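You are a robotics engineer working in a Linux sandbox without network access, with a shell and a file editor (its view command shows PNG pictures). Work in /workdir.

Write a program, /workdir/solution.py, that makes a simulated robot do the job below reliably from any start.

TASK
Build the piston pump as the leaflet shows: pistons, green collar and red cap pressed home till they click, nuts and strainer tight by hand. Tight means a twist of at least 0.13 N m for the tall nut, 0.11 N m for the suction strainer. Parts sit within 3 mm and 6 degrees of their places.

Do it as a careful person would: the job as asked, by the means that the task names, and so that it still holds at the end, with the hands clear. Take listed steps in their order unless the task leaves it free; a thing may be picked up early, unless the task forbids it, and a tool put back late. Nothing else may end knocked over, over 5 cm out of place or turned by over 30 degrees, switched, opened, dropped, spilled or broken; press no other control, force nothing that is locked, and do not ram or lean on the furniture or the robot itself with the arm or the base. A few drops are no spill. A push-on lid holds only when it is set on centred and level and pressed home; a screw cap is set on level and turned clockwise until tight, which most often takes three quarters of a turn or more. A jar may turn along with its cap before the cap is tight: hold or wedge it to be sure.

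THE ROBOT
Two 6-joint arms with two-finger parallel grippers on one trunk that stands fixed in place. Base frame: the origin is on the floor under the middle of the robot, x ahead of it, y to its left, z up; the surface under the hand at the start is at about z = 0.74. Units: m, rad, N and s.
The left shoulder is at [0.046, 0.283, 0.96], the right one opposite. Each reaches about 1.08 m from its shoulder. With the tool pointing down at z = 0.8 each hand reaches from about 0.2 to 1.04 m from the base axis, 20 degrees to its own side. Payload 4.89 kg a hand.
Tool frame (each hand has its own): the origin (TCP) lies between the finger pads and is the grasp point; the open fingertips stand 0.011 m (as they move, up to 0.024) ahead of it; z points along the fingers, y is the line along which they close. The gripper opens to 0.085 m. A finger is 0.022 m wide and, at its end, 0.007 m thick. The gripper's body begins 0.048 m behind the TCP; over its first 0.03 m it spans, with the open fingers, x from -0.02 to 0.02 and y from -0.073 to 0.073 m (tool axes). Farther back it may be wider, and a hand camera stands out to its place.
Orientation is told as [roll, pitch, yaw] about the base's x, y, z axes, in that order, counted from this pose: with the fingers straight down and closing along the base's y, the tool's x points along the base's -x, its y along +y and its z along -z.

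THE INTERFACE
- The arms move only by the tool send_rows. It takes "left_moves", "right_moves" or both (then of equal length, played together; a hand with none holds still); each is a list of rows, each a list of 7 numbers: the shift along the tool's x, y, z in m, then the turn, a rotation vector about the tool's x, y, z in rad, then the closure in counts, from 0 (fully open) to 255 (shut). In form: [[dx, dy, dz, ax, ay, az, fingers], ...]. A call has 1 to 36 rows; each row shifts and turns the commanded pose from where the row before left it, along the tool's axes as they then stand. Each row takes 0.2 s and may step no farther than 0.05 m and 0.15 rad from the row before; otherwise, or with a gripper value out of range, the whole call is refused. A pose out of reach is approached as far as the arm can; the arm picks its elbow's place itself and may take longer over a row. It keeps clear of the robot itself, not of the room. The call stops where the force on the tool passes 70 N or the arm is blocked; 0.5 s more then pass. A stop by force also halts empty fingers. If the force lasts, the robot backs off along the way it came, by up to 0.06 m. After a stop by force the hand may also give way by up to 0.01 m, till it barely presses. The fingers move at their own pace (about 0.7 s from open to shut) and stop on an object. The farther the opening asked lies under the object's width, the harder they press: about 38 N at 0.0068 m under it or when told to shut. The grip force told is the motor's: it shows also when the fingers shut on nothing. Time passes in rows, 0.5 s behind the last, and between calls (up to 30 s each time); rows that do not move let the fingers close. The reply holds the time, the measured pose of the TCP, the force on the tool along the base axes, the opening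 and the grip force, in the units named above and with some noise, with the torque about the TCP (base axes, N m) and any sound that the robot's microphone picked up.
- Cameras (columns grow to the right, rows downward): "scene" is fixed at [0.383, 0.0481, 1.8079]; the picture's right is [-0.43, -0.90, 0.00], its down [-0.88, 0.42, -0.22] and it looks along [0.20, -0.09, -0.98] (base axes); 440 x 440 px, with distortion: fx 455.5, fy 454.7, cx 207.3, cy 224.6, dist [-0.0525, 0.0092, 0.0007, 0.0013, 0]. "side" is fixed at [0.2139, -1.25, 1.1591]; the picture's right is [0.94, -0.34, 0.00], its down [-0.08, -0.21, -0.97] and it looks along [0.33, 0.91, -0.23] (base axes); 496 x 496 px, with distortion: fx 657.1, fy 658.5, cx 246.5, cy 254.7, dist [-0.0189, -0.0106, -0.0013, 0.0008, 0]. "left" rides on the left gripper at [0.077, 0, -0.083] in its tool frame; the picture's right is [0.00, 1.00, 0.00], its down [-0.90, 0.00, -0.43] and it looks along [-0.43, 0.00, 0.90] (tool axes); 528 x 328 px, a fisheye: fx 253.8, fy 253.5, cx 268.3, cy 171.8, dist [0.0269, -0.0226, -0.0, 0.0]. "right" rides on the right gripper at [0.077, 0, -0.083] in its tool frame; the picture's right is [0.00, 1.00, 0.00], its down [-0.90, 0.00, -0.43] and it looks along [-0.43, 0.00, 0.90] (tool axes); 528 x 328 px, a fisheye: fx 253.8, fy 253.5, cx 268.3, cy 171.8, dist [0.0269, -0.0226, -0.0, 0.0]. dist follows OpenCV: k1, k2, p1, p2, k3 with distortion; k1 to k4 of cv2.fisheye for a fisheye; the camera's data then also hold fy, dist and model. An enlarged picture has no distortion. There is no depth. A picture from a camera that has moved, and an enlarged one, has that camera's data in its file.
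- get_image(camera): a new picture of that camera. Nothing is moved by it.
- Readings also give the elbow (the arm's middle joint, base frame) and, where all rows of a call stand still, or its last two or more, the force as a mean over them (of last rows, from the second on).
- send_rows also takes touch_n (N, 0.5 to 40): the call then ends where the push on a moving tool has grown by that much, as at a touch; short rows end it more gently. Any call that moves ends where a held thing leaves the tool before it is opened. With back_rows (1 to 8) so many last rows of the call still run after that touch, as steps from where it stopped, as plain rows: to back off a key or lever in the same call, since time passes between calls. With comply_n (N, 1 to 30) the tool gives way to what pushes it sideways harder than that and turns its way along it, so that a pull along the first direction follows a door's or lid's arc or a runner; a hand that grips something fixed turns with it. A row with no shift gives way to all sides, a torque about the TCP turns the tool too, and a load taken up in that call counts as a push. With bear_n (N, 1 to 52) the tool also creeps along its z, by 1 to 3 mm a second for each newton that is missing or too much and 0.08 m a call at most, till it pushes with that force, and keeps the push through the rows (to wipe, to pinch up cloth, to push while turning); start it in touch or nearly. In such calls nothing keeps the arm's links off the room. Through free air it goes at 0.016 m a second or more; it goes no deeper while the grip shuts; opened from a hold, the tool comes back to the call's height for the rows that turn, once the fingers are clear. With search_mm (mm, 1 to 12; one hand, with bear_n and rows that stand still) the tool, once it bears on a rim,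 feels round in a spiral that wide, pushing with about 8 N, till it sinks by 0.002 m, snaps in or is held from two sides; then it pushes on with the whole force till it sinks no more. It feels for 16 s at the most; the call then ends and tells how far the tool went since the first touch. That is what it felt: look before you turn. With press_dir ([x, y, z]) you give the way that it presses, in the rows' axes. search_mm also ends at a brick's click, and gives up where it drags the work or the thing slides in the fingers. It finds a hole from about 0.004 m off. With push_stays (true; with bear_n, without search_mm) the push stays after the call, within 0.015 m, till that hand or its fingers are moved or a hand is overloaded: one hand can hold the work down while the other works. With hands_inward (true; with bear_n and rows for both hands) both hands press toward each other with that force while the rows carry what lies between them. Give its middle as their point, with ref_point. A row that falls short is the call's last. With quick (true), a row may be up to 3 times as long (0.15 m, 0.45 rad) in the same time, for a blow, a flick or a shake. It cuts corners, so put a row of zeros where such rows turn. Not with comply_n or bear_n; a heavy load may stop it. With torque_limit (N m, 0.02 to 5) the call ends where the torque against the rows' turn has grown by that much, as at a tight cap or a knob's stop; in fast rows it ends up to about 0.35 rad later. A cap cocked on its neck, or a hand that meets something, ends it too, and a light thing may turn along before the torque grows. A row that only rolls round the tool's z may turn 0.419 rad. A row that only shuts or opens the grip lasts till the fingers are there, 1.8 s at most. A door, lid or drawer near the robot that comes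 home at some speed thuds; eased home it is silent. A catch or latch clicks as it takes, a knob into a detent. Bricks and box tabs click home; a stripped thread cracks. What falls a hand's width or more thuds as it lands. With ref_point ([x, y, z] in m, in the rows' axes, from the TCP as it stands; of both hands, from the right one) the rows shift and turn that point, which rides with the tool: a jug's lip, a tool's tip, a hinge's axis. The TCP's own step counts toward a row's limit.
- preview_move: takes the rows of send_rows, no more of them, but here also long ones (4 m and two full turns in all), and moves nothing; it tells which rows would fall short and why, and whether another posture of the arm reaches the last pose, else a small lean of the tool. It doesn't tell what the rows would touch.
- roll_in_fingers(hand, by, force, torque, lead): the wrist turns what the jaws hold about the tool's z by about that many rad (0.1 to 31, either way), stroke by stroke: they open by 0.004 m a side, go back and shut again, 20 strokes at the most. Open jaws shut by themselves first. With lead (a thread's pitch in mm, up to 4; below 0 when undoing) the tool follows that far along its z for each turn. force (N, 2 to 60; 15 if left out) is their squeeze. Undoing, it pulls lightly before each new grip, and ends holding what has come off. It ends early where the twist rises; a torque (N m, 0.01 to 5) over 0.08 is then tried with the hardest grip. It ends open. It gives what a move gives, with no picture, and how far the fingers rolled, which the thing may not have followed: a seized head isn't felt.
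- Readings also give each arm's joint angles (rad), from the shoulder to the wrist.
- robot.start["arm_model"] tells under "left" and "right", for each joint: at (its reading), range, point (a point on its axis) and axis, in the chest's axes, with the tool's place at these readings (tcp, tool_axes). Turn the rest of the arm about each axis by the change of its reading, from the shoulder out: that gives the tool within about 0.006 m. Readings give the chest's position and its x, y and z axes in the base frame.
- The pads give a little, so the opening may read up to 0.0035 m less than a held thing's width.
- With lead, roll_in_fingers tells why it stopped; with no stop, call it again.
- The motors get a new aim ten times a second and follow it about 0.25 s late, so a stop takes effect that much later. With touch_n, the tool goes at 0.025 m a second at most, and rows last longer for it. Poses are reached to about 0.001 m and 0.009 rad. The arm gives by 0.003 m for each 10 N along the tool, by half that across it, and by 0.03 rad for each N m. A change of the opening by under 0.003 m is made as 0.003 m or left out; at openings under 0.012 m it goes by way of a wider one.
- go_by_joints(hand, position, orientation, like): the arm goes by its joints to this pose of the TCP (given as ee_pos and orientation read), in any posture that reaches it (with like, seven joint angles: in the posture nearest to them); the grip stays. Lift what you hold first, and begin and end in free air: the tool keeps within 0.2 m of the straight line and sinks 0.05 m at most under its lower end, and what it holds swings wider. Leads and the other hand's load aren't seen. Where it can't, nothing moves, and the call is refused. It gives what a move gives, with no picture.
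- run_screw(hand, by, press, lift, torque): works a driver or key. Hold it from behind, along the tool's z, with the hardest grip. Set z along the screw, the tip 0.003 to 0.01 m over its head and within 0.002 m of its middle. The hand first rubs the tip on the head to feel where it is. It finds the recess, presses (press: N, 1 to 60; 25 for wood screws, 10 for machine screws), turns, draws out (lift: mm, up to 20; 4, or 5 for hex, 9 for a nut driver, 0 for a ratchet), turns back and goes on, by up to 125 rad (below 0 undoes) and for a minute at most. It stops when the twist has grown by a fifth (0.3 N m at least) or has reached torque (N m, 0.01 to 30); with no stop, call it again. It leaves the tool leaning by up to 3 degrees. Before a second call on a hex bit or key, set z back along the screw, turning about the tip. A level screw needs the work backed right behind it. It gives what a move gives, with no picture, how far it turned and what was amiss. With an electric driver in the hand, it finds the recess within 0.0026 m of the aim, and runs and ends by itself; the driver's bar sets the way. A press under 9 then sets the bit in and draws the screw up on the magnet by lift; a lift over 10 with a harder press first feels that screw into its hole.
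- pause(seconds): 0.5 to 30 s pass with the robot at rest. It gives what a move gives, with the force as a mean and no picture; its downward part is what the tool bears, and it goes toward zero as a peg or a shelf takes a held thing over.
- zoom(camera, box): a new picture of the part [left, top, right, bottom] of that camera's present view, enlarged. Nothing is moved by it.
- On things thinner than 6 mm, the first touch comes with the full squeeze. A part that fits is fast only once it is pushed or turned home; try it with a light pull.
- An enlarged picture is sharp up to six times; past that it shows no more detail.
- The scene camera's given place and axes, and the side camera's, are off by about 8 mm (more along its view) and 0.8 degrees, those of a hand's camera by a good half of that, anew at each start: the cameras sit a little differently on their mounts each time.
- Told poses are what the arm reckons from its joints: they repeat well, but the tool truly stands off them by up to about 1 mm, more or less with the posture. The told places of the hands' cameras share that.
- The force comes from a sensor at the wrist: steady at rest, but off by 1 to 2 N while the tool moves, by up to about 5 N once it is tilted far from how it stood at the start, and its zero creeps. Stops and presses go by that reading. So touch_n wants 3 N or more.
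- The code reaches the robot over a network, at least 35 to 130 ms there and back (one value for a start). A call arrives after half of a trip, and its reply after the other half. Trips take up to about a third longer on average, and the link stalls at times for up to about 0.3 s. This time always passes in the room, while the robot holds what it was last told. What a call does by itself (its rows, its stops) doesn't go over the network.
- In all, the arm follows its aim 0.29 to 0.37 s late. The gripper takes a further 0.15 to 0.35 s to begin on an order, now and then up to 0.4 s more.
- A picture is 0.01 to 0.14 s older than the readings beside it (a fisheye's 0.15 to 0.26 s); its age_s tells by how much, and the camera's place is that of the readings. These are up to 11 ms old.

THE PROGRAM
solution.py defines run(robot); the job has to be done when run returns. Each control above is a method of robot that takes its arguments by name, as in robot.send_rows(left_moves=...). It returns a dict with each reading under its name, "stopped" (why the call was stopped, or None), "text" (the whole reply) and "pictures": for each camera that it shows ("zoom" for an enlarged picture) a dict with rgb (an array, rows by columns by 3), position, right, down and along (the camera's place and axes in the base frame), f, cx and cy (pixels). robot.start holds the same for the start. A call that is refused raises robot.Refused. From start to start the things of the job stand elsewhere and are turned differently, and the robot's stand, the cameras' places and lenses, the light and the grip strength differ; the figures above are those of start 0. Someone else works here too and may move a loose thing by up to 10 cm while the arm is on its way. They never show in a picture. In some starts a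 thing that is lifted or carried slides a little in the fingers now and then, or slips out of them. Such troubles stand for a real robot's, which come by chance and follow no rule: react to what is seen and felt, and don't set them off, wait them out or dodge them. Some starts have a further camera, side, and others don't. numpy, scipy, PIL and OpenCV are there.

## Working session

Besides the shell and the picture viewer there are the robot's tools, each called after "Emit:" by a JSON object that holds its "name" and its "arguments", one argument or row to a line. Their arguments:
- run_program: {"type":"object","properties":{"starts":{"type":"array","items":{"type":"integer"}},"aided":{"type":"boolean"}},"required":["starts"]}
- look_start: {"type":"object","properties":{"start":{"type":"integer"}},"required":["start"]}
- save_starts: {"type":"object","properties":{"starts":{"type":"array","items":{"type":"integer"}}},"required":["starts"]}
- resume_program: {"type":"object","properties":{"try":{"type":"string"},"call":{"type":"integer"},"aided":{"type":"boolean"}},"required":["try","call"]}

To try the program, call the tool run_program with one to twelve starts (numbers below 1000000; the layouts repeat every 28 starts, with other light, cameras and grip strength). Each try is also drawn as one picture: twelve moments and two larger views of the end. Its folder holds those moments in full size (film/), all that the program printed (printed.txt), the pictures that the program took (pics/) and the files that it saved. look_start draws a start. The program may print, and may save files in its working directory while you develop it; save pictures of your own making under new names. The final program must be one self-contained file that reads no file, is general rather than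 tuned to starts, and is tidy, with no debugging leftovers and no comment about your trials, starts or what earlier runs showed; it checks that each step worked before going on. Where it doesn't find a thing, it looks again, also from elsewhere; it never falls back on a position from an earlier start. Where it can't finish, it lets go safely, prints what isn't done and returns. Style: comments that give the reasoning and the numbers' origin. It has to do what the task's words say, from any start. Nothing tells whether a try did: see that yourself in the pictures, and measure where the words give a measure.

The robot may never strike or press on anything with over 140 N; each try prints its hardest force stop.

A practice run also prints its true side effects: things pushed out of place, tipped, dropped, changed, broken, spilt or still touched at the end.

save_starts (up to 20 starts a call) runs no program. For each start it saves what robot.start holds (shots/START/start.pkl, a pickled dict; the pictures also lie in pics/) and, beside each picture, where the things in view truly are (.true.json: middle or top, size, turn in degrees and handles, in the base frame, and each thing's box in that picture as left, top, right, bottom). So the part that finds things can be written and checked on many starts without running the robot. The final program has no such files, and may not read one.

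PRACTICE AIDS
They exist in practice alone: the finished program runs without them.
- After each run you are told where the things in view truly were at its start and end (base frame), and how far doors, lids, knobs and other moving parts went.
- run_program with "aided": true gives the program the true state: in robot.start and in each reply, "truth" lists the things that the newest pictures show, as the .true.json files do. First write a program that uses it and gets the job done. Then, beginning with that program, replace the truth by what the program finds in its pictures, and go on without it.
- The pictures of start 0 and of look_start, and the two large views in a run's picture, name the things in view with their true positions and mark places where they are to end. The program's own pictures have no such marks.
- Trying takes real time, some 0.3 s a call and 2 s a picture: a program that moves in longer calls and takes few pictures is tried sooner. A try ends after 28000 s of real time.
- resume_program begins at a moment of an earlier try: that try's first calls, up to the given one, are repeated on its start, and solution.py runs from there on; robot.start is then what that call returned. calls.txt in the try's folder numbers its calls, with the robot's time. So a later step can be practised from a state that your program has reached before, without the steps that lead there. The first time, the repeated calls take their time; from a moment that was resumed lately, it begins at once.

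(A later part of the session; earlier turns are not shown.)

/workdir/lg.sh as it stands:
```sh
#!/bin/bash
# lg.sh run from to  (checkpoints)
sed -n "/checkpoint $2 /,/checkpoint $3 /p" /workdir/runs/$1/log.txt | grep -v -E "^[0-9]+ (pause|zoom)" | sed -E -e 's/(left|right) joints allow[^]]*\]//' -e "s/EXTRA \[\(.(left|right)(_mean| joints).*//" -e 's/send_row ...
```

```bash
cd /workdir && W=200 ./lg.sh 022_start22 16 20 | sed -e 's/EXTRA.*//' -e 's/stopped in row/row/' -e 's/ err\[[^]]*\]//' | grep -v -E "fit@.*q 0\.[45]|c=213" | cut -c1-165
```

```text
==== checkpoint 16 call 546 real 1482s
547 right=12 c=183 | t1029 at[-26.2 0.5 167.6 0.3 -0.1 -0.2] F[-0.1 -1.1 1.2] Tq[0.16 -0.02 0.] w23.7 f0.1 
548 right=1 c=0 | t1031 at[-26.2 0.5 167.6 0.4 -0.1 -0.2] F[-0.2 -1.1 1.4] Tq[0.16 -0.04 0.] w85.3 f0.0 
 housing moved [0.07 -0.04 -0.05]
 <plan> ('tall nut', 'right', array([23.75, 0. , 0.]), None)
551 right=12 c=0 | t1035 at[57.9 -256.9 108.6 23.7 0. -0.1] F[-0.4 -1.5 1.2] Tq[0.21 -0.06 0.01] w85.3 f0.1 
 fit@553 tall nut scan 0.94 q 0.87 in housing [56.9 -256.8 16. 23.4 0. -0.] in hand [-0.9 0.5 -92.6 -0.3 0. 0.1]
 <plan> ('tall nut', 'right', array([23.31, 0. , -0.]), None)
554 right=1 c=180 | t1039 at[57.8 -256.7 108.6 23.7 0. -0.1] F[-0.6 -1.7 1.5] Tq[0.24 -0.09 0.01] w25.2 f0.0 
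555 right=2 c=180 | t1040 at[56.7 -256.5 59.5 23.7 0. -0.1] F[-0.1 -1. 0.7] Tq[0.15 -0.02 0.02] w25.2 f0.2 
556 right=1 c=180 | t1041 at[56.6 -256.6 59.2 23.7 0. -0.1] F[-0.2 -1.4 0.5] Tq[0.2 -0.04 0.02] w25.2 f0.0 
559 right=5 touch_n=5.0 c=180 | t1044 at[56.5 -256.7 44. 23.2 0.1 -0.1] F[0.1 -1.4 0.5] Tq[0.2 0.02 0.01] w25.2 f0.0 
560 right=1 c=255 | t1045 at[56.5 -256.7 43.9 23.2 0.1 -0.1] F[-0.1 -1.4 0.6] Tq[0.18 -0.02 0.01] w16.9 f43.5 
 <grasp> ('tall nut', array([0.34, 0.03, -28.02, 0.21, -0.11, 0.06]))
561 right=33 c=255 | t1052 at[-53.4 -10.9 134.5 173.9 0.1 -0.1] F[-0.6 -1.2 1.1] Tq[0.17 -0.08 0.] w16.9 f43.7 
 fit@563 tall nut scan 0.81 q 0.83 in housing [-54.9 -11.1 105.1 174.1 -1.6 -0.1] in hand [1.4 0.3 -29.5 0.2 -1.7 0.1]
 <measure> [0.34 0.03 -28.02 0.21 -0.11 0.06]
564 right=1 c=255 | t1054 at[-53.3 -10.9 129.5 173.9 0.1 -0.1] F[-0.8 -1.5 1.2] Tq[0.21 -0.12 0.01] w16.9 f43.8 
565 right=11 touch_n=7 c=255 | t1056 at[-53.6 -11.2 123.7 173.9 0.1 -0.1] F[-1.3 -1.4 1.5] Tq[0.17 -0.13 0.01] w16.9 f43.3 || row 7: TOUCH 
566 right=36 torque_limit=0.15 c=255 | t1064 at[-53.6 -11. 122.4 -113.9 -0. -0.3] F[-1. -1.2 0.4] Tq[0.3 0.02 0.02] w16.9 f43.5 
567 right=5 touch_n=6 c=255 | t1066 at[-53.6 -11. 122.4 -113.9 -0.1 -0.1] F[-1. -1.9 -0.6] Tq[0.26 -0.02 0.] w16.9 f43.8 || row 4: TOUCH 
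 <start_thread> True
 <insert> ('tall nut', 9.7)
582 right=1 c=183 | t1130 at[-54. -11.7 115.5 63.6 0.1 0.] F[-0.4 -1.4 1.2] Tq[0.2 -0.06 0.01] w23.7 f0.2 
583 right=1 c=183 | t1131 at[-53.7 -11.1 129.2 63.6 0.1 0.] F[-0.9 -1.6 0.2] Tq[0.22 -0.12 0.] w23.7 f0.1 
584 right=1 c=177 | t1132 at[-53.7 -11.1 129.4 64.1 0. 0.] F[-0.9 -1.5 1.1] Tq[0.21 -0.13 0.01] w26.8 f0.1 
585 right=24 c=177 | t1138 at[-53.4 -11.3 130.2 -176.4 -0.1 -0.2] F[-0.7 -0.7 1.2] Tq[0.1 -0.11 0.02] w26.8 f0.0 
586 right=5 touch_n=5.0 c=177 | t1139 at[-53.7 -11.2 114.6 -176.4 -0.1 -0.2] F[-1.4 -1.8 1.7] Tq[0.24 -0.21 0.02] w26.5 f0.2 
587 right=1 c=255 | t1141 at[-53.7 -11.3 114.6 -175.9 -0.1 -0.2] F[-0.6 -2. 1.4] Tq[0.19 -0.13 0.03] w16.9 f44.1 
588 right=1 c=255 | t1142 at[-53.7 -11.4 114.6 -177.3 -0.1 -0.2] F[-1.2 -1.8 2.] Tq[0.18 -0.12 0.09] w16.9 f43.6 
589 right=1 c=255 | t1143 at[-53.7 -11.3 114.6 -178.5 -0.1 -0.1] F[0.5 -1.9 1.3] Tq[0.21 -0.05 0.1] w16.9 f43.8 
590 right=1 c=255 | t1143 at[-53.7 -11.4 114.6 -180. -0.1 -0.1] F[-0.5 -1.9 0.9] Tq[0.29 -0.09 0.08] w16.9 f43.7 
591 right=1 c=255 | t1144 at[-53.7 -11.4 114.6 179.2 -0.1 -0.1] F[0.7 -2.1 1.1] Tq[0.26 -0.02 0.09] w16.9 f43.1 
592 right=1 c=255 | t1145 at[-53.7 -11.4 114.6 177.7 -0.1 -0.1] F[0.5 -1.1 0.9] Tq[0.2 -0.08 0.09] w16.9 f44.0 
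593 right=36 torque_limit=0.1 c=255 | t1151 at[-53.8 -11.4 114.6 156. -0. -0.2] F[-1.3 -1.6 1.7] Tq[0.22 0. -0.04] w16.9 f44.0 || row 14: the torque grew by the amou
594 right=1 c=255 | t1152 at[-53.8 -11.4 114.6 155.3 -0. -0.1] F[0. -1.4 1.1] Tq[0.1 -0.08 0.17] w16.9 f43.6 
595 right=1 c=255 | t1153 at[-53.8 -11.4 114.6 154.1 -0. -0.1] F[0. -0.9 0.9] Tq[0.1 -0.16 0.17] w16.9 f44.6 
596 right=1 c=255 | t1154 at[-53.8 -11.4 114.6 152.8 -0. -0.1] F[-0.7 -1.2 1.1] Tq[0.17 -0.03 0.15] w16.9 f43.6 
597 right=1 c=255 | t1154 at[-53.8 -11.4 114.5 151.4 -0. -0.1] F[0.5 -0.4 1.6] Tq[0.12 -0.14 0.17] w16.9 f43.3 
598 right=1 c=255 | t1155 at[-53.8 -11.4 114.5 150.2 -0. -0.1] F[-0.1 -1.2 1.] Tq[0.06 0. 0.16] w16.9 f44.1 
599 right=1 c=255 | t1156 at[-53.8 -11.4 114.5 149. -0. -0.1] F[-1. -0.3 1.4] Tq[0.04 -0.16 0.2] w16.9 f43.9 
600 right=1 c=255 | t1157 at[-53.8 -11.4 114.5 147.7 -0. -0.1] F[0.2 0.3 1.1] Tq[0.04 -0.09 0.18] w16.9 f43.8 
601 right=1 c=255 | t1158 at[-53.8 -11.4 114.5 146.3 -0. -0.1] F[-1.7 -0.9 2.4] Tq[0.06 -0.21 0.19] w16.9 f44.2 
602 right=36 torque_limit=0.1 c=255 | t1160 at[-53.8 -11.4 114.5 140.7 0. -0.1] F[-0.6 -0.5 1.] Tq[0.1 -0.12 -0.08] w16.9 f44.2 || row 4: the torque grew by the amou
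603 right=1 c=255 | t1161 at[-53.8 -11.4 114.5 140.2 0.1 -0.1] F[-0.2 -1.1 1.2] Tq[0.15 -0.12 0.22] w16.9 f43.7 
604 right=1 c=255 | t1162 at[-53.9 -11.4 114.5 138.9 0.1 -0.1] F[-2. -1.8 2.6] Tq[0.22 -0.18 0.21] w17.2 f43.5 
605 right=1 c=255 | t1163 at[-53.9 -11.4 114.5 137.7 0.1 -0.1] F[-1.9 -1.4 2.2] Tq[0.11 -0.08 0.23] w17.2 f43.7 
606 right=1 c=183 | t1164 at[-53.9 -11.4 114.5 137.1 0.1 -0.1] F[-0.9 -1. 1.3] Tq[0.14 -0.12 0.02] w23.9 f0.0 
607 right=1 c=183 | t1165 at[-54. -11.4 128.9 137.1 0.1 -0.1] F[-0.6 -2.1 0.8] Tq[0.29 -0.08 -0.01] w23.9 f0.0 
 <tighten> (np.float64(0.81), np.float64(38.31))
608 right=1 c=177 | t1167 at[-54. -11.4 128.9 137.1 0.1 -0.1] F[-0.4 -2.4 0.6] Tq[0.33 -0.06 -0.02] w27.3 f0.0 
609 right=6 c=177 | t1169 at[27.5 -47.6 129.5 120.3 -0.1 0.] F[-0.5 -1.9 1.2] Tq[0.27 -0.07 0.02] w27.3 f0.0 
610 right=5 touch_n=5.0 c=177 | t1170 at[27.7 -47.5 115. 120.3 -0.1 0.] F[-0.2 -1.3 1.3] Tq[0.18 -0.02 0.01] w27.3 f0.0 
611 right=1 c=255 | t1172 at[27.6 -47.6 115.1 120.3 -0.1 0.1] F[-0.9 -1.8 1.4] Tq[0.2 -0.01 0.] w16.9 f44.5 
612 right=1 c=255 | t1173 at[27.6 -47.6 115.1 119.2 -0.1 0.1] F[-1.2 -0.9 1.5] Tq[0.12 -0.12 0.09] w16.9 f44.0 
613 right=1 c=255 | t1174 at[27.6 -47.6 115.1 117.9 -0.1 0.1] F[-1.7 -1.4 2.3] Tq[0.1 -0.13 0.1] w16.9 f43.5 
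614 right=1 c=255 | t1175 at[27.6 -47.6 115.1 116.8 -0.1 0.1] F[-1.7 -0.7 1.8] Tq[0.1 -0.23 0.08] w16.9 f43.8 
615 right=1 c=255 | t1176 at[27.6 -47.6 115.1 115.3 -0.1 0.1] F[-1.6 -1.7 1.8] Tq[0.24 -0.17 0.09] w16.9 f43.4 
616 right=1 c=255 | t1176 at[27.6 -47.6 115.1 114.2 -0.1 0.1] F[-0.3 -1.9 2.] Tq[0.33 -0.16 0.09] w16.9 f43.7 
617 right=1 c=255 | t1177 at[27.6 -47.6 115.1 112.7 -0.1 0.1] F[-1.5 -2.4 2.3] Tq[0.3 -0.06 0.1] w16.9 f43.9 
618 right=1 c=255 | t1178 at[27.6 -47.6 115.1 111.5 -0.1 0.1] F[0.4 -1. 1.3] Tq[0.24 -0.04 0.11] w16.9 f43.9 
619 right=1 c=255 | t1179 at[27.6 -47.6 115.1 110.3 -0.1 0.1] F[-0.3 -1.2 1.5] Tq[0.14 -0.03 0.12] w16.9 f43.7 
620 right=36 torque_limit=0.1 c=255 | t1184 at[27.6 -47.7 115.1 92.5 -0.1 0.1] F[-1.1 -1.4 0.9] Tq[0.24 -0.12 -0.11] w17.2 f43.4 || row 12: the torque grew by the am
621 right=1 c=255 | t1185 at[27.6 -47.7 115.1 92. -0.2 0.1] F[-1.7 -2.3 1.6] Tq[0.26 -0.23 0.2] w17.2 f44.0 
622 right=1 c=255 | t1186 at[27.6 -47.7 115.1 90.7 -0.2 0.1] F[-1.5 -1.9 2.4] Tq[0.21 -0.07 0.18] w17.2 f43.0 
623 right=1 c=255 | t1186 at[27.6 -47.7 115.1 89.4 -0.2 0.1] F[-0.4 -1.7 1.6] Tq[0.23 -0.15 0.19] w17.2 f43.7 
624 right=1 c=255 | t1187 at[27.6 -47.7 115.1 88.2 -0.2 0.1] F[0. -1.1 1.4] Tq[0.25 -0.03 0.18] w17.2 f43.8 
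625 right=1 c=255 | t1188 at[27.6 -47.7 115. 87. -0.2 0.1] F[0.1 -1. 1.1] Tq[0.13 -0.07 0.21] w17.2 f43.9 
626 right=1 c=255 | t1189 at[27.6 -47.7 115.1 85.7 -0.2 0.] F[0.4 -1.3 1.1] Tq[0.17 -0.14 0.2] w17.2 f43.9 
627 right=1 c=255 | t1190 at[27.5 -47.7 115. 84.5 -0.2 0.] F[-0.1 -1.8 1.1] Tq[0.27 -0.12 0.22] w17.2 f44.2 
628 right=1 c=183 | t1191 at[27.6 -47.8 115. 83.8 -0.2 0.1] F[-0.8 -1.2 1.2] Tq[0.17 -0.13 0.01] w23.9 f0.1 
629 right=1 c=183 | t1192 at[27.3 -47.7 129.5 83.8 -0.2 0.1] F[-0.1 -1.4 0.6] Tq[0.19 -0.02 -0.01] w23.9 f0.1 
 <tighten> (np.float64(0.63), np.float64(38.13))
630 right=25 c=183 | t1198 at[-383.6 -586.8 311.7 0.2 -0.2 -0.1] F[0.3 -1.6 1.1] Tq[0.22 0.05 0.01] w23.9 f0.0 
631 left=1 c=177 | t1200 at[-386.7 515. 310.9 0.3 -0.2 -0.1] F[0.5 -1. -0.1] Tq[0.15 0.05 0.01] w26.0 f0.1 
632 left=23 c=177 | t1205 at[28.2 47.7 129.8 87.2 0. 0.2] F[0.8 -1.1 1.] Tq[0.17 0.1 0.02] w26.0 f0.0 
633 left=5 touch_n=5.0 c=177 | t1207 at[27.9 47.9 116. 87.2 0. 0.2] F[0.8 -1.8 0.4] Tq[0.26 0.11 0.02] w26.0 f0.1 
634 left=1 c=255 | t1209 at[27.4 48. 116. 87.8 0.3 -0.2] F[-1.4 -0.4 1.4] Tq[0.18 0.2 0.03] w17.2 f44.2 
635 left=1 c=255 | t1210 at[27.4 47.9 116. 86.3 0. -0.1] F[-4.6 -1. -0.4] Tq[0.11 0.16 0.07] w17.2 f43.8 
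636 left=1 c=255 | t1210 at[27.5 47.9 116. 85. 0. 0.1] F[-5.4 -0.4 1.7] Tq[0.09 0.09 0.05] w17.2 f44.1 
637 left=1 c=255 | t1211 at[27.6 47.9 116. 84. 0. 0.2] F[-3.1 0.1 0.5] Tq[0.06 0.12 0.06] w16.9 f44.3 
638 left=1 c=255 | t1212 at[27.5 48. 116. 82.7 0.3 0.] F[-2.7 -2.7 -0.1] Tq[0.1 0.14 0.07] w16.9 f44.0 
639 left=1 c=255 | t1213 at[27.5 47.9 116. 81.1 0. 0.] F[-2.2 -2.7 0.5] Tq[0.14 0.11 0.08] w16.9 f44.0 
640 left=36 torque_limit=0.1 c=255 | t1217 at[27.6 48. 115.9 68.8 0.1 0.1] F[0.6 -1.7 0.5] Tq[0.16 0.15 -0.09] w16.9 f43.7 || row 9: the torque grew by the amount as
641 left=1 c=255 | t1218 at[27.6 48. 115.9 68.1 0.1 0.2] F[-0.4 -1.1 1.7] Tq[0.17 0.1 0.19] w16.9 f43.4 
642 left=1 c=255 | t1218 at[27.6 48. 115.9 66.7 0.1 0.1] F[1.1 -0.7 0.1] Tq[0.13 0.12 0.19] w16.9 f44.3 
643 left=1 c=255 | t1219 at[27.6 48. 115.9 65.4 0.1 0.1] F[-0.6 -0.2 1.5] Tq[0.06 0. 0.19] w16.9 f43.9 
644 left=1 c=255 | t1220 at[27.6 48. 115.9 64.1 0.1 0.1] F[-0.5 -0.8 1.] Tq[0.18 0.01 0.19] w17.2 f44.1 
645 left=1 c=255 | t1221 at[27.5 48. 115.9 62.9 0.1 0.1] F[-0.1 -0.5 -0.3] Tq[0.09 -0.01 0.2] w17.2 f43.7 
646 left=1 c=255 | t1222 at[27.5 48. 115.9 61.7 0.1 0.] F[-1. -0.2 0.2] Tq[-0.05 -0.08 0.23] w17.2 f44.2 
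647 left=1 c=183 | t1223 at[27.5 47.9 115.9 61.4 0.1 0.] F[-0.7 0.1 0.4] Tq[0. -0.11 0.01] w24.4 f0.0 
648 left=1 c=183 | t1224 at[27.3 47.8 129.2 61.4 0.1 0.] F[0.6 -0.6 -0.2] Tq[0.09 0.07 0.01] w24.4 f0.0 
 <tighten> (np.float64(0.45), np.float64(37.96))
649 left=23 c=183 | t1230 at[-386.8 514.4 312.7 0.3 0.1 0.2] F[0.4 -0.4 0.3] Tq[0.08 0.03 0.01] w24.4 f0.0 
650 right=1 c=177 | t1231 at[-383.3 -586.8 311.7 0.2 -0.1 -0.1] F[0.5 -1.5 0.6] Tq[0.2 0.07 0.01] w27.3 f0.0 
651 right=26 c=177 | t1237 at[-54.1 -11.2 130. 137.9 -0.1 0.1] F[-0.9 -0.8 0.5] Tq[0.1 -0.15 0.02] w27.3 f0.2 
652 right=5 touch_n=5.0 c=177 | t1239 at[-54.1 -11.3 114.7 137.8 -0.1 0.1] F[-0.2 -1.6 0.9] Tq[0.22 -0.05 0.02] w27.3 f0.2 
653 right=1 c=255 | t1240 at[-53.9 -11.1 114.9 137.9 -0.1 0.] F[1.8 -0.9 1.2] Tq[0.25 -0.04 -0.02] w16.9 f43.4 
654 right=1 c=255 | t1241 at[-53.9 -11. 114.9 136.8 -0.1 0.] F[1.3 -1.3 0.5] Tq[0.25 -0.02 0.3] w17.2 f43.5 
655 right=1 c=183 | t1242 at[-53.9 -11. 114.9 136.3 -0.1 0.] F[-0.2 -1.7 0.7] Tq[0.24 -0.05 0.02] w23.9 f0.0 
656 right=1 c=183 | t1243 at[-54.2 -10.9 128.7 136.3 -0.1 0.] F[-0.1 -1.7 0.8] Tq[0.24 -0.03 0.01] w23.9 f0.1 
 <tighten> (np.float64(0.02), np.float64(38.33))
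657 right=1 c=177 | t1245 at[-54.2 -10.9 128.8 136.3 -0.1 0.] F[-0.4 -1.7 0.9] Tq[0.25 -0.07 0.01] w27.3 f0.1 
658 right=5 c=177 | t1247 at[27.2 -47.3 130. 144.5 0.2 0.2] F[-0.4 -1.2 1.] Tq[0.15 -0.08 0.02] w27.3 f0.2 
659 right=5 touch_n=5.0 c=177 | t1248 at[27.7 -47.7 115.6 144.5 0.2 0.2] F[-1.1 -1.7 1.4] Tq[0.24 -0.17 0.03] w27.3 f0.0 
660 right=1 c=255 | t1250 at[27.6 -47.9 115.6 144.6 0.3 -0.3] F[-1.8 -2.2 1.9] Tq[0.22 -0.05 0.04] w17.2 f43.8 
661 right=1 c=255 | t1250 at[27.6 -47.9 115.6 144.1 0.3 -0.3] F[0.1 -2.2 1.2] Tq[0.23 0.06 0.29] w17.2 f43.8 
662 right=1 c=183 | t1252 at[27.6 -47.9 115.6 143.5 0.2 -0.3] F[-0.3 -1.3 1.2] Tq[0.18 -0.06 0.02] w23.9 f0.1 
663 right=1 c=183 | t1253 at[27.6 -47.8 129.9 143.5 0.3 -0.3] F[-0.2 -2.1 0.] Tq[0.29 -0.04 -0.01] w23.9 f0.1 
 <tighten> (np.float64(0.01), np.float64(38.14))
664 right=27 c=183 | t1259 at[-385. -586.5 309.5 0.4 -0.2 0.1] F[-0.3 -1.1 1.2] Tq[0.15 -0.06 0.01] w23.9 f0.0 
665 left=1 c=177 | t1260 at[-386.6 514.3 312.6 0.3 0.1 0.2] F[0.4 -1. 0.1] Tq[0.15 0.05 0.01] w24.4 f0.1 
666 left=23 c=177 | t1265 at[27.3 47.7 130.4 121.8 0.2 0.2] F[0.6 -1. 0.1] Tq[0.15 0.06 0.02] w27.3 f0.0 
667 left=5 touch_n=5.0 c=177 | t1267 at[27.8 47.6 116.1 121.8 0.2 0.2] F[0.5 -1.5 -0.3] Tq[0.22 0.06 0.01] w27.3 f0.0 
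668 left=1 c=255 | t1268 at[27.9 47.6 116. 121.8 0.2 0.1] F[1.5 -1.6 0.] Tq[0.25 0.07 0.] w17.2 f44.1 
669 left=1 c=255 | t1269 at[27.9 47.6 116. 120.9 0.1 0.2] F[1. 0.3 -0.1] Tq[0.03 -0.05 0.22] w17.2 f43.8 
670 left=1 c=183 | t1271 at[27.9 47.5 116. 120.4 0.1 0.2] F[0.1 -0.1 0.8] Tq[0.03 0.01 0.02] w23.9 f0.2 
671 left=1 c=183 | t1272 at[27.8 47.8 129.4 120.4 0.1 0.1] F[0.8 -1. -0.1] Tq[0.15 0.1 0.] w23.9 f0.1 
 <tighten> (np.float64(0.02), np.float64(37.97))
==== checkpoint 17 call 671 real 2000s
672 left=23 c=183 | t1277 at[-25.6 -0.1 168.9 0.3 0. 0.1] F[0.3 -1.1 0.4] Tq[0.17 0.04 0.01] w23.9 f0.0 
673 left=1 c=0 | t1278 at[-25.6 -0.1 169. 0.3 -0.1 0.1] F[0. -0.9 0.3] Tq[0.14 0. 0.01] w85.3 f0.1 
 housing moved [0.18 0.14 -0.05]
 <plan> ('red cap', 'right', array([0., -0., 0.]), None)
676 left=22 c=0 | t1285 at[-387.2 514.8 312.2 0.4 0. 0.1] F[1.3 -1.4 0.4] Tq[0.21 0.18 0.] w85.3 f0.1 
677 right=16 c=183 | t1289 at[-86.6 -300.3 94.3 -0.1 -0.1 0.1] F[-0.7 -2.1 0.8] Tq[0.29 -0.11 0.01] w23.9 f0.1 
678 right=1 c=0 | t1291 at[-86.6 -300.4 94.4 -0.1 -0.2 0.1] F[-0.7 -1.6 0.5] Tq[0.23 -0.12 0.02] w85.3 f0.0 
 fit@680 red cap scan 0.93 q 0.93 in housing [-86.6 -301. 0. 0.1 0. -0.] in hand [-0.2 -0.8 -94.4 0.2 0.2 -0.1]
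 <plan> ('red cap', 'right', array([0., -0., -0.]), None)
681 right=1 c=171 | t1294 at[-86.6 -300.4 94.4 -0.1 -0.2 0.1] F[-0.5 -1.7 0.8] Tq[0.25 -0.1 0.01] w27.6 f0.1 
682 right=2 c=171 | t1295 at[-86.7 -301. 44.2 -0.1 -0.1 0.1] F[-0.9 -1.9 0.9] Tq[0.26 -0.13 0.01] w27.6 f0.1 
685 right=6 touch_n=5.0 c=171 | t1298 at[-86.5 -301.1 28.2 -0.1 -0.2 0.1] F[-0.4 -1.8 1.] Tq[0.23 -0.05 0.02] w27.6 f0.1 
686 right=1 c=255 | t1299 at[-86.5 -301. 28.1 -0.1 -0.2 0.1] F[-0.5 -1.7 1.] Tq[0.22 -0.08 0.02] w19.5 f43.8 
 <grasp> ('red cap', array([-0.14, -0.06, -28.21, 0.17, 0.17, -0.11]))
687 right=17 c=255 | t1303 at[-28. 37.7 139. -0.1 -0.2 0.1] F[0. -1.7 0.4] Tq[0.22 -0.01 0.03] w19.5 f43.6 
 fit@689 red cap scan 0.65 q 0.67 in housing [-27.1 38.1 110.4 0.1 -0.5 0.] in hand [0.7 0.5 -28.7 0.2 -0.3 -0.1]
 <measure> [-0.14 -0.06 -28.21 0.17 0.17 -0.11]
690 right=1 c=255 | t1306 at[-27.9 37.4 133.7 -0.1 -0.2 0.1] F[-0.9 -2.3 0.7] Tq[0.31 -0.14 0.01] w19.5 f43.6 
691 right=9 touch_n=7 c=255 | t1308 at[-27.7 37.4 121.2 -0.1 -0.2 0.1] F[0.4 -2.3 1.9] Tq[0.34 0.01 0.01] w19.5 f43.7 
 <insert> ('red cap', 0.5)
692 right=1 c=174 | t1310 at[-27.8 37.3 120.2 -0.1 -0.2 0.1] F[0.2 -2.2 0.8] Tq[0.31 0.03 0.03] w26.8 f0.1 
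693 right=1 c=174 | t1311 at[-27.8 37.6 136.5 -0.1 -0.2 0.1] F[-0.4 -1.6 0.8] Tq[0.22 -0.06 0.01] w26.8 f0.0 
694 right=1 c=174 | t1312 at[-27.7 37.8 136.6 -0.1 -0.2 0.1] F[-0.6 -1.9 0.9] Tq[0.26 -0.08 0.] w26.8 f0.1 
695 right=1 c=255 | t1313 at[-27.7 37.8 136.6 -0.1 -0.2 0.1] F[-0.5 -1.9 0.9] Tq[0.27 -0.08 0.01] w0.0 f35.3 
696 right=14 touch_n=25 c=255 | t1317 at[-27.4 37.9 131.7 -0.1 -0.5 0.2] F[-0.4 -1.4 3.3] Tq[0.19 -0.07 0.] w0.0 f34.3 || heard: snap / row 14: TOUCH 
697 right=1 c=255 | t1318 at[-28. 38.3 136.2 -0.1 0.6 -0.3] F[-0.3 -1.3 0.4] Tq[0.17 -0.06 -0.01] w0.0 f35.6 
 <tamp> ('red cap', -1.0, 'snap')
==== checkpoint 18 call 697 real 2052s
698 right=3 c=255 | t1319 at[-26.4 0. 167.6 0.4 0.2 0.2] F[-0.5 -2. 1.1] Tq[0.26 -0.06 0.] w0.0 f35.0 
699 right=1 c=0 | t1321 at[-26.3 0. 167.4 0.4 0.2 0.2] F[0. -1.5 1.] Tq[0.22 -0.01 0.01] w85.3 f0.0 
 housing moved [-0.07 0.03 0.02]
 <plan> ('suction strainer', 'left', array([-30., 0., -0.]), None)
702 right=24 c=0 | t1328 at[-383.7 -587.4 309.3 0.4 0.2 0.2] F[-0.2 -1.4 0.4] Tq[0.19 -0.05 -0.02] w85.3 f0.0 
703 left=23 c=0 | t1333 at[-185.4 -99.2 117.4 -29.7 0.2 0.4] F[0. -0.3 0.3] Tq[0.05 -0.01 0.02] w85.3 f0.0 
 fit@705 suction strainer scan 0.82 q 0.75 in housing [-185.8 -103.2 0. 0.3 0. -0.] in hand [2. -4.7 -117.3 30. 0.1 -0.4]
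 <plan> ('suction strainer', 'left', array([-30., 0., -0.]), None)
706 left=1 c=131 | t1336 at[-185.2 -99.2 117.6 -29.7 0.1 0.4] F[1.1 -1.3 0.] Tq[0.19 0.12 0.02] w41.6 f0.0 
707 left=2 c=131 | t1337 at[-185.3 -102.9 64.8 -29.7 0. -0.1] F[0.5 -0.8 0.4] Tq[0.12 0.05 0.02] w41.6 f0.0 
708 left=1 c=131 | t1338 at[-185.1 -102.7 65. -29.7 -0.1 -0.2] F[0.1 -0.8 0.3] Tq[0.13 -0.01 0.02] w41.6 f0.0 
709 left=1 c=131 | t1339 at[-185. -102.7 66.3 -29.7 -0.1 -0.2] F[1. -0.8 -0.4] Tq[0.12 0.12 0.01] w41.6 f0.1 
712 left=8 touch_n=5.0 c=131 | t1343 at[-186.1 -103.2 45.1 -29.6 -0.1 0.3] F[0.9 -0.4 0.4] Tq[0.06 0.1 0.02] w41.6 f0.1 
713 left=1 c=255 | t1345 at[-186. -103.2 45.3 -29.6 0.3 0.4] F[0.7 -0.3 -0.1] Tq[0.07 0.09 0.03] w33.5 f43.8 
 <grasp> ('suction strainer', array([0.16, -0.23, -45.08, 29.97, 0.24, -0.19]))
714 left=36 c=255 | t1352 at[47. -0.8 148.4 132.4 -0.4 0.3] F[0.3 -1. -0.1] Tq[0.15 0.03 0.02] w33.5 f43.5 
 fit@716 suction strainer scan 0.73 q 0.65 in housing [46.6 -0.8 103.4 162.4 -0.4 -0.3] in hand [-0. -0. -45.2 30. 0.1 -0.3]
 <measure> [0.16 -0.23 -45.08 29.97 0.24 -0.19]
717 left=1 c=255 | t1355 at[46.9 -0.8 143.3 132.9 -0.4 0.3] F[-0.2 -0.7 0.1] Tq[0.11 -0.06 0.01] w33.5 f43.7 
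718 left=9 touch_n=7 c=255 | t1357 at[47.1 -0.5 136.9 132.9 -0.4 0.3] F[0.3 -0.4 1.9] Tq[0.08 0.05 0.02] w33.5 f43.8 || row 9: TOUCH 
719 left=36 torque_limit=0.15 c=255 | t1365 at[47. -0.1 135.7 -155.3 -0.4 0.5] F[-2.1 -3. 2.5] Tq[0.1 0.09 0.04] w33.5 f43.4 
720 left=5 touch_n=6 c=255 | t1367 at[46.9 -0.1 135.7 -155.2 -0.4 0.4] F[-0.3 -0.5 -0.6] Tq[0.01 0.13 0.] w33.5 f43.7 || row 5: TOUCH 
 <start_thread> True
 <insert> ('suction strainer', 5.8)
721 left=15 c=164 | t1372 at[46.9 0.1 136.1 84.7 0.1 -0.5] F[-0.3 -0.5 -0.4] Tq[0.12 -0.06 0.02] w33.5 f16.4 
722 left=12 torque_limit=0.15 c=164 | t1375 at[46.6 -0.3 135.1 -177.7 0.1 0.] F[-2.9 -1.7 0.6] Tq[0.26 0.16 0.02] w33.3 f21.1 
723 left=17 c=164 | t1381 at[47. -0.4 134.9 122.2 0. 0.] F[-1.1 -3.3 -0.2] Tq[0.19 -0.08 0.02] w33.5 f16.0 
724 left=13 torque_limit=0.15 c=164 | t1385 at[47.4 -0.4 133.5 -177.4 0.1 -0.1] F[-1. -1.1 -1.6] Tq[0.16 -0.01 -0.01] w33.5 f16.5 
725 left=17 c=164 | t1390 at[47.2 -0.4 134.9 122.6 0. -0.1] F[-1.6 -2.7 0.2] Tq[0.09 -0.02 0.03] w33.5 f20.8 
726 left=9 torque_limit=0.15 c=164 | t1392 at[47.1 -0.2 133.9 -86.9 0.1 0.1] F[-0.3 -1.7 0.5] Tq[0.19 -0.03 0.1] w33.5 f21.1 
727 left=1 c=134 | t1395 at[47.2 -0.1 133.5 -87.4 0.1 0.1] F[0.6 -1. 1.] Tq[0.15 0.06 0.01] w40.3 f0.0 
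728 left=1 c=134 | t1396 at[47.2 0.1 154.5 -87.4 0.1 0.1] F[0. -1.5 -0.5] Tq[0.22 -0.03 0.01] w40.3 f0.0 
729 left=1 c=128 | t1397 at[47.2 0.1 154.7 -87.4 0.1 0.2] F[0.2 -1. -0.4] Tq[0.15 0. 0.01] w43.2 f0.0 
730 left=33 c=128 | t1404 at[47.4 0.2 154.8 93.5 0. -0.1] F[0.3 -0.9 -0.5] Tq[0.14 0.01 0.01] w43.2 f0.1 
731 left=8 touch_n=5.0 c=128 | t1407 at[47.4 0.4 132.6 93. 0. 0.] F[-0.4 -0.7 0.4] Tq[0.11 -0.08 0.02] w43.2 f0.1 
732 left=1 c=255 | t1409 at[47.2 0.4 132.8 92.9 0. 0.] F[-1.3 -1. 1.] Tq[0.2 -0.07 -0.01] w33.5 f43.5 
733 left=1 c=255 | t1410 at[47.2 0.4 132.8 92.1 0. 0.] F[-0.2 -1.8 0.9] Tq[0.18 -0.07 0.11] w33.5 f43.3 
734 left=1 c=255 | t1410 at[47.2 0.4 132.8 90.8 0. 0.] F[-0.3 -1.2 -0.2] Tq[0.16 -0.04 0.12] w33.5 f43.6 
735 left=1 c=255 | t1411 at[47.2 0.4 132.8 89.7 0. 0.] F[-0.3 -1.8 0.8] Tq[0.19 0.01 0.13] w33.5 f43.4 
736 left=1 c=255 | t1412 at[47.2 0.4 132.8 88.4 0. 0.] F[0. -1.1 1.1] Tq[0.16 0.02 0.15] w33.5 f43.9 
737 left=1 c=255 | t1413 at[47.2 0.4 132.8 87. 0. 0.] F[0. -0.9 -0.2] Tq[0.13 -0.1 0.15] w33.5 f44.0 
738 left=1 c=255 | t1414 at[47.3 0.4 132.8 85.7 0. 0.] F[-0.3 -1.3 1.3] Tq[0.15 0.03 0.15] w33.5 f43.7 
739 left=1 c=255 | t1415 at[47.3 0.4 132.7 84.7 0. 0.] F[0.5 -1.4 0.6] Tq[0.18 0.05 0.17] w33.5 f43.8 
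740 left=1 c=255 | t1416 at[47.3 0.4 132.7 83.3 0. 0.] F[-0.9 -0.8 0.9] Tq[0.14 -0.13 0.17] w33.5 f43.6 
741 left=36 torque_limit=0.1 c=255 | t1418 at[47.4 0.4 132.7 71.7 0. 0.] F[-0.5 -0.2 1.5] Tq[0.13 -0.05 -0.18] w33.5 f43.4 || row 9: the torque grew by the amount as
742 left=1 c=255 | t1419 at[47.4 0.5 132.7 71.6 0. 0.] F[-0.6 -1. 1.8] Tq[0.15 -0.05 0.21] w33.5 f43.5 
743 left=1 c=134 | t1420 at[47.4 0.5 132.7 71. 0. 0.] F[-0.5 -0.9 1.1] Tq[0.13 -0.1 0.02] w40.8 f0.0 
744 left=1 c=134 | t1421 at[47.6 0.3 153.9 71. 0. 0.] F[0.1 -0.8 -0.4] Tq[0.12 -0.03 0.01] w40.8 f0.3 
 <tighten> (np.float64(0.37), np.float64(18.87))
==== checkpoint 19 call 744 real 2256s
745 left=14 c=134 | t1425 at[-26.4 0.2 167.7 0.3 -0.1 -0.] F[0.6 -0.1 -0.2] Tq[0.04 0.06 0.01] w40.8 f0.1 
746 left=1 c=0 | t1426 at[-26.4 0.1 167.7 0.3 -0.1 -0.] F[0.7 0.2 -0.4] Tq[-0.01 0.08 0.01] w85.3 f0.1 
 housing moved [0.09 -0.04 -0.09]
749 left=1 c=0 | t1429 at[-26.5 0.1 167.7 0.4 -0.1 -0.] F[0.7 0.2 -0.2] Tq[-0.02 0.07 0.01] w85.3 f0.1 
750 left=22 c=0 | t1434 at[-389.2 513.2 311.3 0.4 -0.1 -0.] F[0.2 -0.9 0.1] Tq[0.15 -0.01 0.02] w85.3 f0.1 
PRINT The pump is built.
```

```bash
cd /workdir && W=220 ./lg.sh 022_start11 6 20 | sed -e 's/EXTRA.*//' -e 's/stopped in row/row/'  | head -62 | cut -c1-220
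```

```text
==== checkpoint 6 call 288 real 525s
289 right=26 c=255 | t480 at[-25.3 -0.5 167.8 -0.2 -0. 0.2] err[0.7 -0.5 0.] F[1.1 0.1 0.6] Tq[-0.01 0.12 -0.01] w0.0 f25.6 
290 right=1 c=0 | t482 at[-25.3 -0.5 167.8 -0.2 -0. 0.2] err[0.3 -0.3 0.] F[1.3 0.1 0.6] Tq[-0.02 0.15 -0.01] w85.2 f0.1 
 housing moved [-0.15 0.29 0.02]
 <plan> ('sprung piston', 'right', array([-0.12, -17. , 0.]), None)
293 right=10 c=0 | t486 at[107.9 234.4 181.7 -0.2 0.1 -0.1] err[0.8 -0.4 -1.] F[0.2 0.2 0.7] Tq[-0.01 -0.04 -0.02] w85.2 f0.0 
 fit@295 piston rack scan 0.88 q 0.95 in housing [107.2 234.9 -0. 0. -0. -0.] in hand [-0.2 0.6 -181.8 0.2 -0.1 -0.]
296 right=26 c=0 | t494 at[-132.6 -486.4 311. -0.2 -0. -0.] err[0.3 -0.1 1.1] F[0.2 0. 0.6] Tq[-0.02 0. -0.02] w85.2 f0.1 
297 left=13 c=0 | t497 at[57.3 302.2 321.1 0.4 -0. 0.1] err[0.9 0.6 -0.4] F[0.5 0.6 -0.1] Tq[-0.08 0.07 0.01] w85.2 f0.0 
 <survey> (array([100, 300]), [('transfer tube', 0.76, array([-168., -143., 15.]), 0), ('transfer tube', 0.76, array([-82., -400., 15.]), 0), ('transfer tube', 0.56, array([-118., 70., 7.]), 90)])
300 left=6 c=0 | t501 at[-120.6 301.3 321.3 0.4 -0.1 -0.] err[1. 0.1 -0.2] F[0.6 0. -0.5] Tq[0.01 0.08 0.01] w85.2 f0.0 
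 <survey> (array([-110, 300]), [('transfer tube', 0.76, array([-168., -143., 15.]), 0), ('transfer tube', 0.76, array([-82., -400., 15.]), 0), ('transfer tube', 0.56, array([-118., 70., 7.]), 90)])
303 left=10 c=0 | t505 at[58.2 81.7 321.4 0.4 -0. 0.1] err[1.3 0.1 -0.1] F[-0.1 0.4 0.2] Tq[-0.05 -0.02 0.01] w85.2 f0.0 
 <survey> (array([100, 80]), [('transfer tube', 0.76, array([-168., -143., 15.]), 0), ('transfer tube', 0.76, array([-82., -400., 15.]), 0), ('transfer tube', 0.56, array([-118., 70., 7.]), 90)])
306 left=6 c=0 | t509 at[-120.4 81.6 321.4 0.4 -0.1 -0.] err[0.7 0.4 -0.1] F[0.7 0.1 0.5] Tq[0. 0.09 0.01] w85.2 f0.0 
 <survey> (array([-110, 80]), [('transfer tube', 0.76, array([-168., -143., 15.]), 0), ('transfer tube', 0.76, array([-82., -400., 15.]), 0), ('transfer tube', 0.56, array([-118., 70., 7.]), 90), ('sprung piston', 0.41, 
 <plan> ('sprung piston', 'left', array([24.4, -8. , -0.]), None)
309 left=9 c=0 | t514 at[-130.8 10.4 93.7 24.6 0.1 -0.] err[0.8 0. -0.3] F[0.8 -0.3 0.] Tq[0.05 0.11 0.01] w85.2 f0.0 
 fit@311 sprung piston scan 0.42 q 0.35 in housing [-142.6 5.1 7. -146.4 84. -180.] in hand [-12.9 0.3 -86.8 -172. 84. 178.9]
312 left=10 c=0 | t518 at[-121.7 10.9 151.1 0.2 15.5 0.1] err[1. 0.4 -0.3] F[0.5 -0.2 -0.2] Tq[0.02 0.06 -0.01] w85.2 f0.1 
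 fit@314 sprung piston scan 0.34 q 0.39 in housing [-141.7 3.6 7. -149.2 84. -180.] in hand [19.2 -7.9 -144.2 -17.6 79.1 -47.8]
315 left=6 c=0 | t521 at[-139.3 10.5 321.6 0.3 -0. -0.2] err[0.3 0.1 0.1] F[0.7 0. -0.1] Tq[0. 0.09 0.01] w85.2 f0.0 
 <survey> (array([-129., 9.]), [('transfer tube', 0.76, array([-168., -143., 15.]), 0), ('transfer tube', 0.76, array([-82., -400., 15.]), 0), ('transfer tube', 0.56, array([-118., 70., 7.]), 90), ('sprung piston', 0.46,
 <plan> ('sprung piston', None, None, None)
318 left=9 c=0 | t526 at[-129.3 10.7 93.8 0.3 -0. -0.1] err[0.7 0.1 -0.2] F[0.9 0. 0.4] Tq[0.01 0.12 0.02] w85.2 f0.0 
 fit@320 sprung piston scan 0.40 q 0.32 in housing [-143. 5.6 7. -146.3 84. -180.] in hand [-13.8 -4.9 -86.9 -148. 84.1 178.6]
321 left=5 c=0 | t529 at[-121.1 10.7 151.2 0.2 15.5 -0.1] err[-0. 0. -0.2] F[0.6 -0.3 -0.1] Tq[0.04 0.07 -0.02] w85.2 f0.0 
 fit@323 sprung piston scan 0.35 q 0.35 in housing [-142.2 4. 7. -148.3 84. -180.] in hand [18.1 -6.4 -144.6 -16.3 79.2 -47.3]
324 left=6 c=0 | t532 at[-138.3 10.5 321.7 0.1 -0. -0.] err[-0.3 -0.1 0.2] F[0.5 0. 0.] Tq[0.01 0.07 0.] w85.2 f0.1 
 <survey> (array([-127., 9.]), [('transfer tube', 0.76, array([-168., -143., 15.]), 0), ('transfer tube', 0.76, array([-82., -400., 15.]), 0), ('transfer tube', 0.56, array([-118., 70., 7.]), 90), ('transfer tube', 0.42,
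 <plan> ('sprung piston', None, None, None)
327 left=9 c=0 | t538 at[-130.4 11.6 93.7 0.1 -0. -0.] err[0.4 0.7 -0.3] F[0.6 0. 0.4] Tq[0.01 0.08 0.02] w85.2 f0.0 
 fit@329 sprung piston scan 0.40 q 0.38 in housing [-142.6 4.7 7. -146.8 84. -180.] in hand [-12.3 -6.8 -86.9 -146.9 84. -180.]
330 left=5 c=0 | t541 at[-121.8 11.2 151.4 0. 15.5 0.3] err[-0. 0.2 0.] F[0.7 -0.2 0.] Tq[0.02 0.08 -0.01] w85.2 f0.0 
 fit@332 sprung piston scan 0.34 q 0.39 in housing [-142.1 4.4 7. -147.7 84. -180.] in hand [18.9 -7.6 -144.6 -18.5 79. -50.4]
333 left=6 c=0 | t544 at[-138.8 11.3 321.8 0.1 -0. -0.] err[-0. 0.4 0.3] F[0.9 -0.3 -0.3] Tq[0.05 0.12 0.01] w85.2 f0.1 
 <survey> (array([-128., 10.]), [('transfer tube', 0.76, array([-168., -143., 15.]), 0), ('transfer tube', 0.76, array([-82., -400., 15.]), 0), ('transfer tube', 0.56, array([-118., 70., 7.]), 90), ('sprung piston', 0.49
 <plan> ('sprung piston', None, None, None)
336 left=9 c=0 | t549 at[-130.9 10.4 94. 0.1 -0. -0.] err[0.1 0.1 0.] F[1. -0.1 0.1] Tq[0.01 0.13 0.02] w85.2 f0.1 
 fit@338 sprung piston scan 0.41 q 0.31 in housing [-142. 5.1 7. -147.6 84. -180.] in hand [-11.2 -5.2 -87. -147.7 84. -180.]
339 left=5 c=0 | t552 at[-122.4 10.8 151.5 0. 15.4 -0.] err[-0.3 0.4 0.1] F[0.6 -0.7 -0.3] Tq[0.09 0.1 -0.03] w85.2 f0.0 
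 fit@341 sprung piston scan 0.34 q 0.38 in housing [-142.1 4.5 7. -147.9 84. -180.] in hand [19.8 -6.2 -144.6 -16.3 79. -47.9]
342 left=21 c=0 | t559 at[-137.9 615.3 311.6 0.2 0.1 -0.] err[0.1 0.2 0.2] F[0.7 -0.5 -0.1] Tq[0.08 0.09 0.01] w85.2 f0.0 
343 right=13 c=0 | t562 at[60. -169.3 319.3 0.2 0.3 -0.2] err[-0.3 0.6 -0.7] F[0.5 -0.1 0.6] Tq[-0.02 0.02 -0.03] w85.2 f0.1 
 <survey> (array([100, -170]), [('transfer tube', 0.76, array([-168., -143., 15.]), 0), ('transfer tube', 0.76, array([-82., -400., 15.]), 0), ('transfer tube', 0.56, array([-118., 70., 7.]), 90), ('transfer tube', 0.42,
346 right=6 c=0 | t565 at[-117.2 -170.3 320.1 0.2 0.2 -0.2] err[0.5 -0.1 0.1] F[0.3 0.1 0.3] Tq[0.01 0.06 -0.04] w85.2 f0.3 
 <survey> (array([-110, -170]), [('transfer tube', 0.76, array([-168., -143., 15.]), 0), ('transfer tube', 0.76, array([-82., -400., 15.]), 0), ('transfer tube', 0.56, array([-118., 70., 7.]), 90), ('sprung piston', 0.5,
 <plan> ('sprung piston', None, None, None)
349 right=11 c=0 | t570 at[-130.8 10.9 94.2 0.2 0.2 -0.1] err[-0.3 0.6 0.2] F[0.2 0. 1.] Tq[-0.01 0.02 -0.03] w85.2 f0.0 
 fit@351 sprung piston scan 0.41 q 0.35 in housing [-142.5 5.3 7. -147.4 84. -180.] in hand [-11.2 -5.2 -87.3 -147.4 84.3 -179.7]
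352 right=5 c=0 | t574 at[-122. 11. 151.5 0.4 15.4 0.2] err[-0.5 0.5 0.1] F[1.5 0. 0.4] Tq[-0.03 0.18 -0.02] w85.2 f0.1 
 fit@354 sprung piston scan 0.34 q 0.38 in housing [-141.8 3.7 7. -149.6 84. -180.] in hand [19.3 -7.7 -144.5 -17.7 79.3 -47.4]
355 right=17 c=0 | t579 at[60.3 -430.6 319.8 0.1 0.3 0.1] err[-0.5 -0.7 -0.2] F[0.6 -0.1 0.4] Tq[0.01 0.07 -0.02] w85.2 f0.0 
 <survey> (array([100, -430]), [('transfer tube', 0.76, array([-168., -143., 15.]), 0), ('transfer tube', 0.76, array([-82., -400., 15.]), 0), ('transfer tube', 0.56, array([-118., 70., 7.]), 90), ('transfer tube', 0.41,
358 right=6 c=0 | t584 at[-117.6 -430.4 320.1 0.1 0.1 0.1] err[-0.4 -0.2 0.1] F[0.7 0.5 0.2] Tq[-0.07 0.1 -0.01] w85.2 f0.1 
 <survey> (array([-110, -430]), [('transfer tube', 0.76, array([-168., -143., 15.]), 0), ('transfer tube', 0.76, array([-82., -400., 15.]), 0), ('transfer tube', 0.56, array([-118., 70., 7.]), 90), ('transfer tube', 0.41
361 right=5 c=0 | t587 at[-7.5 -500.1 320.1 0.1 0.1 0.1] err[-0.4 -0.1 0.1] F[0.1 -0.1 0.4] Tq[0.02 -0.01 -0.01] w85.2 f0.0 
 <survey> (array([0, -500]), [('transfer tube', 0.76, array([-168., -143., 15.]), 0), ('transfer tube', 0.76, array([-82., -400., 15.]), 0), ('transfer tube', 0.56, array([-118., 70., 7.]), 90), ('transfer tube', 0.41, a
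364 right=7 c=0 | t592 at[-8. -300.1 320.6 0.1 -0. -0.] err[-0.5 -0.1 0.6] F[0.7 0. 0.3] Tq[0.01 0.07 -0.04] w85.2 f0.0 
 <survey> (array([0, -300]), [('transfer tube', 0.76, array([-168., -143., 15.]), 0), ('transfer tube', 0.76, array([-82., -400., 15.]), 0), ('transfer tube', 0.56, array([-118., 70., 7.]), 90), ('transfer tube', 0.41, a
367 right=9 c=0 | t597 at[-8.4 -49.4 320. 0.1 -0. -0.] err[-0.5 0.6 -0.] F[0.3 -0.3 0.5] Tq[0.04 0.03 -0.01] w85.2 f0.0 
 <survey> (array([0, -50]), [('transfer tube', 0.76, array([-168., -143., 15.]), 0), ('transfer tube', 0.76, array([-82., -400., 15.]), 0), ('transfer tube', 0.56, array([-118., 70., 7.]), 90), ('sprung piston', 0.53, ar
```

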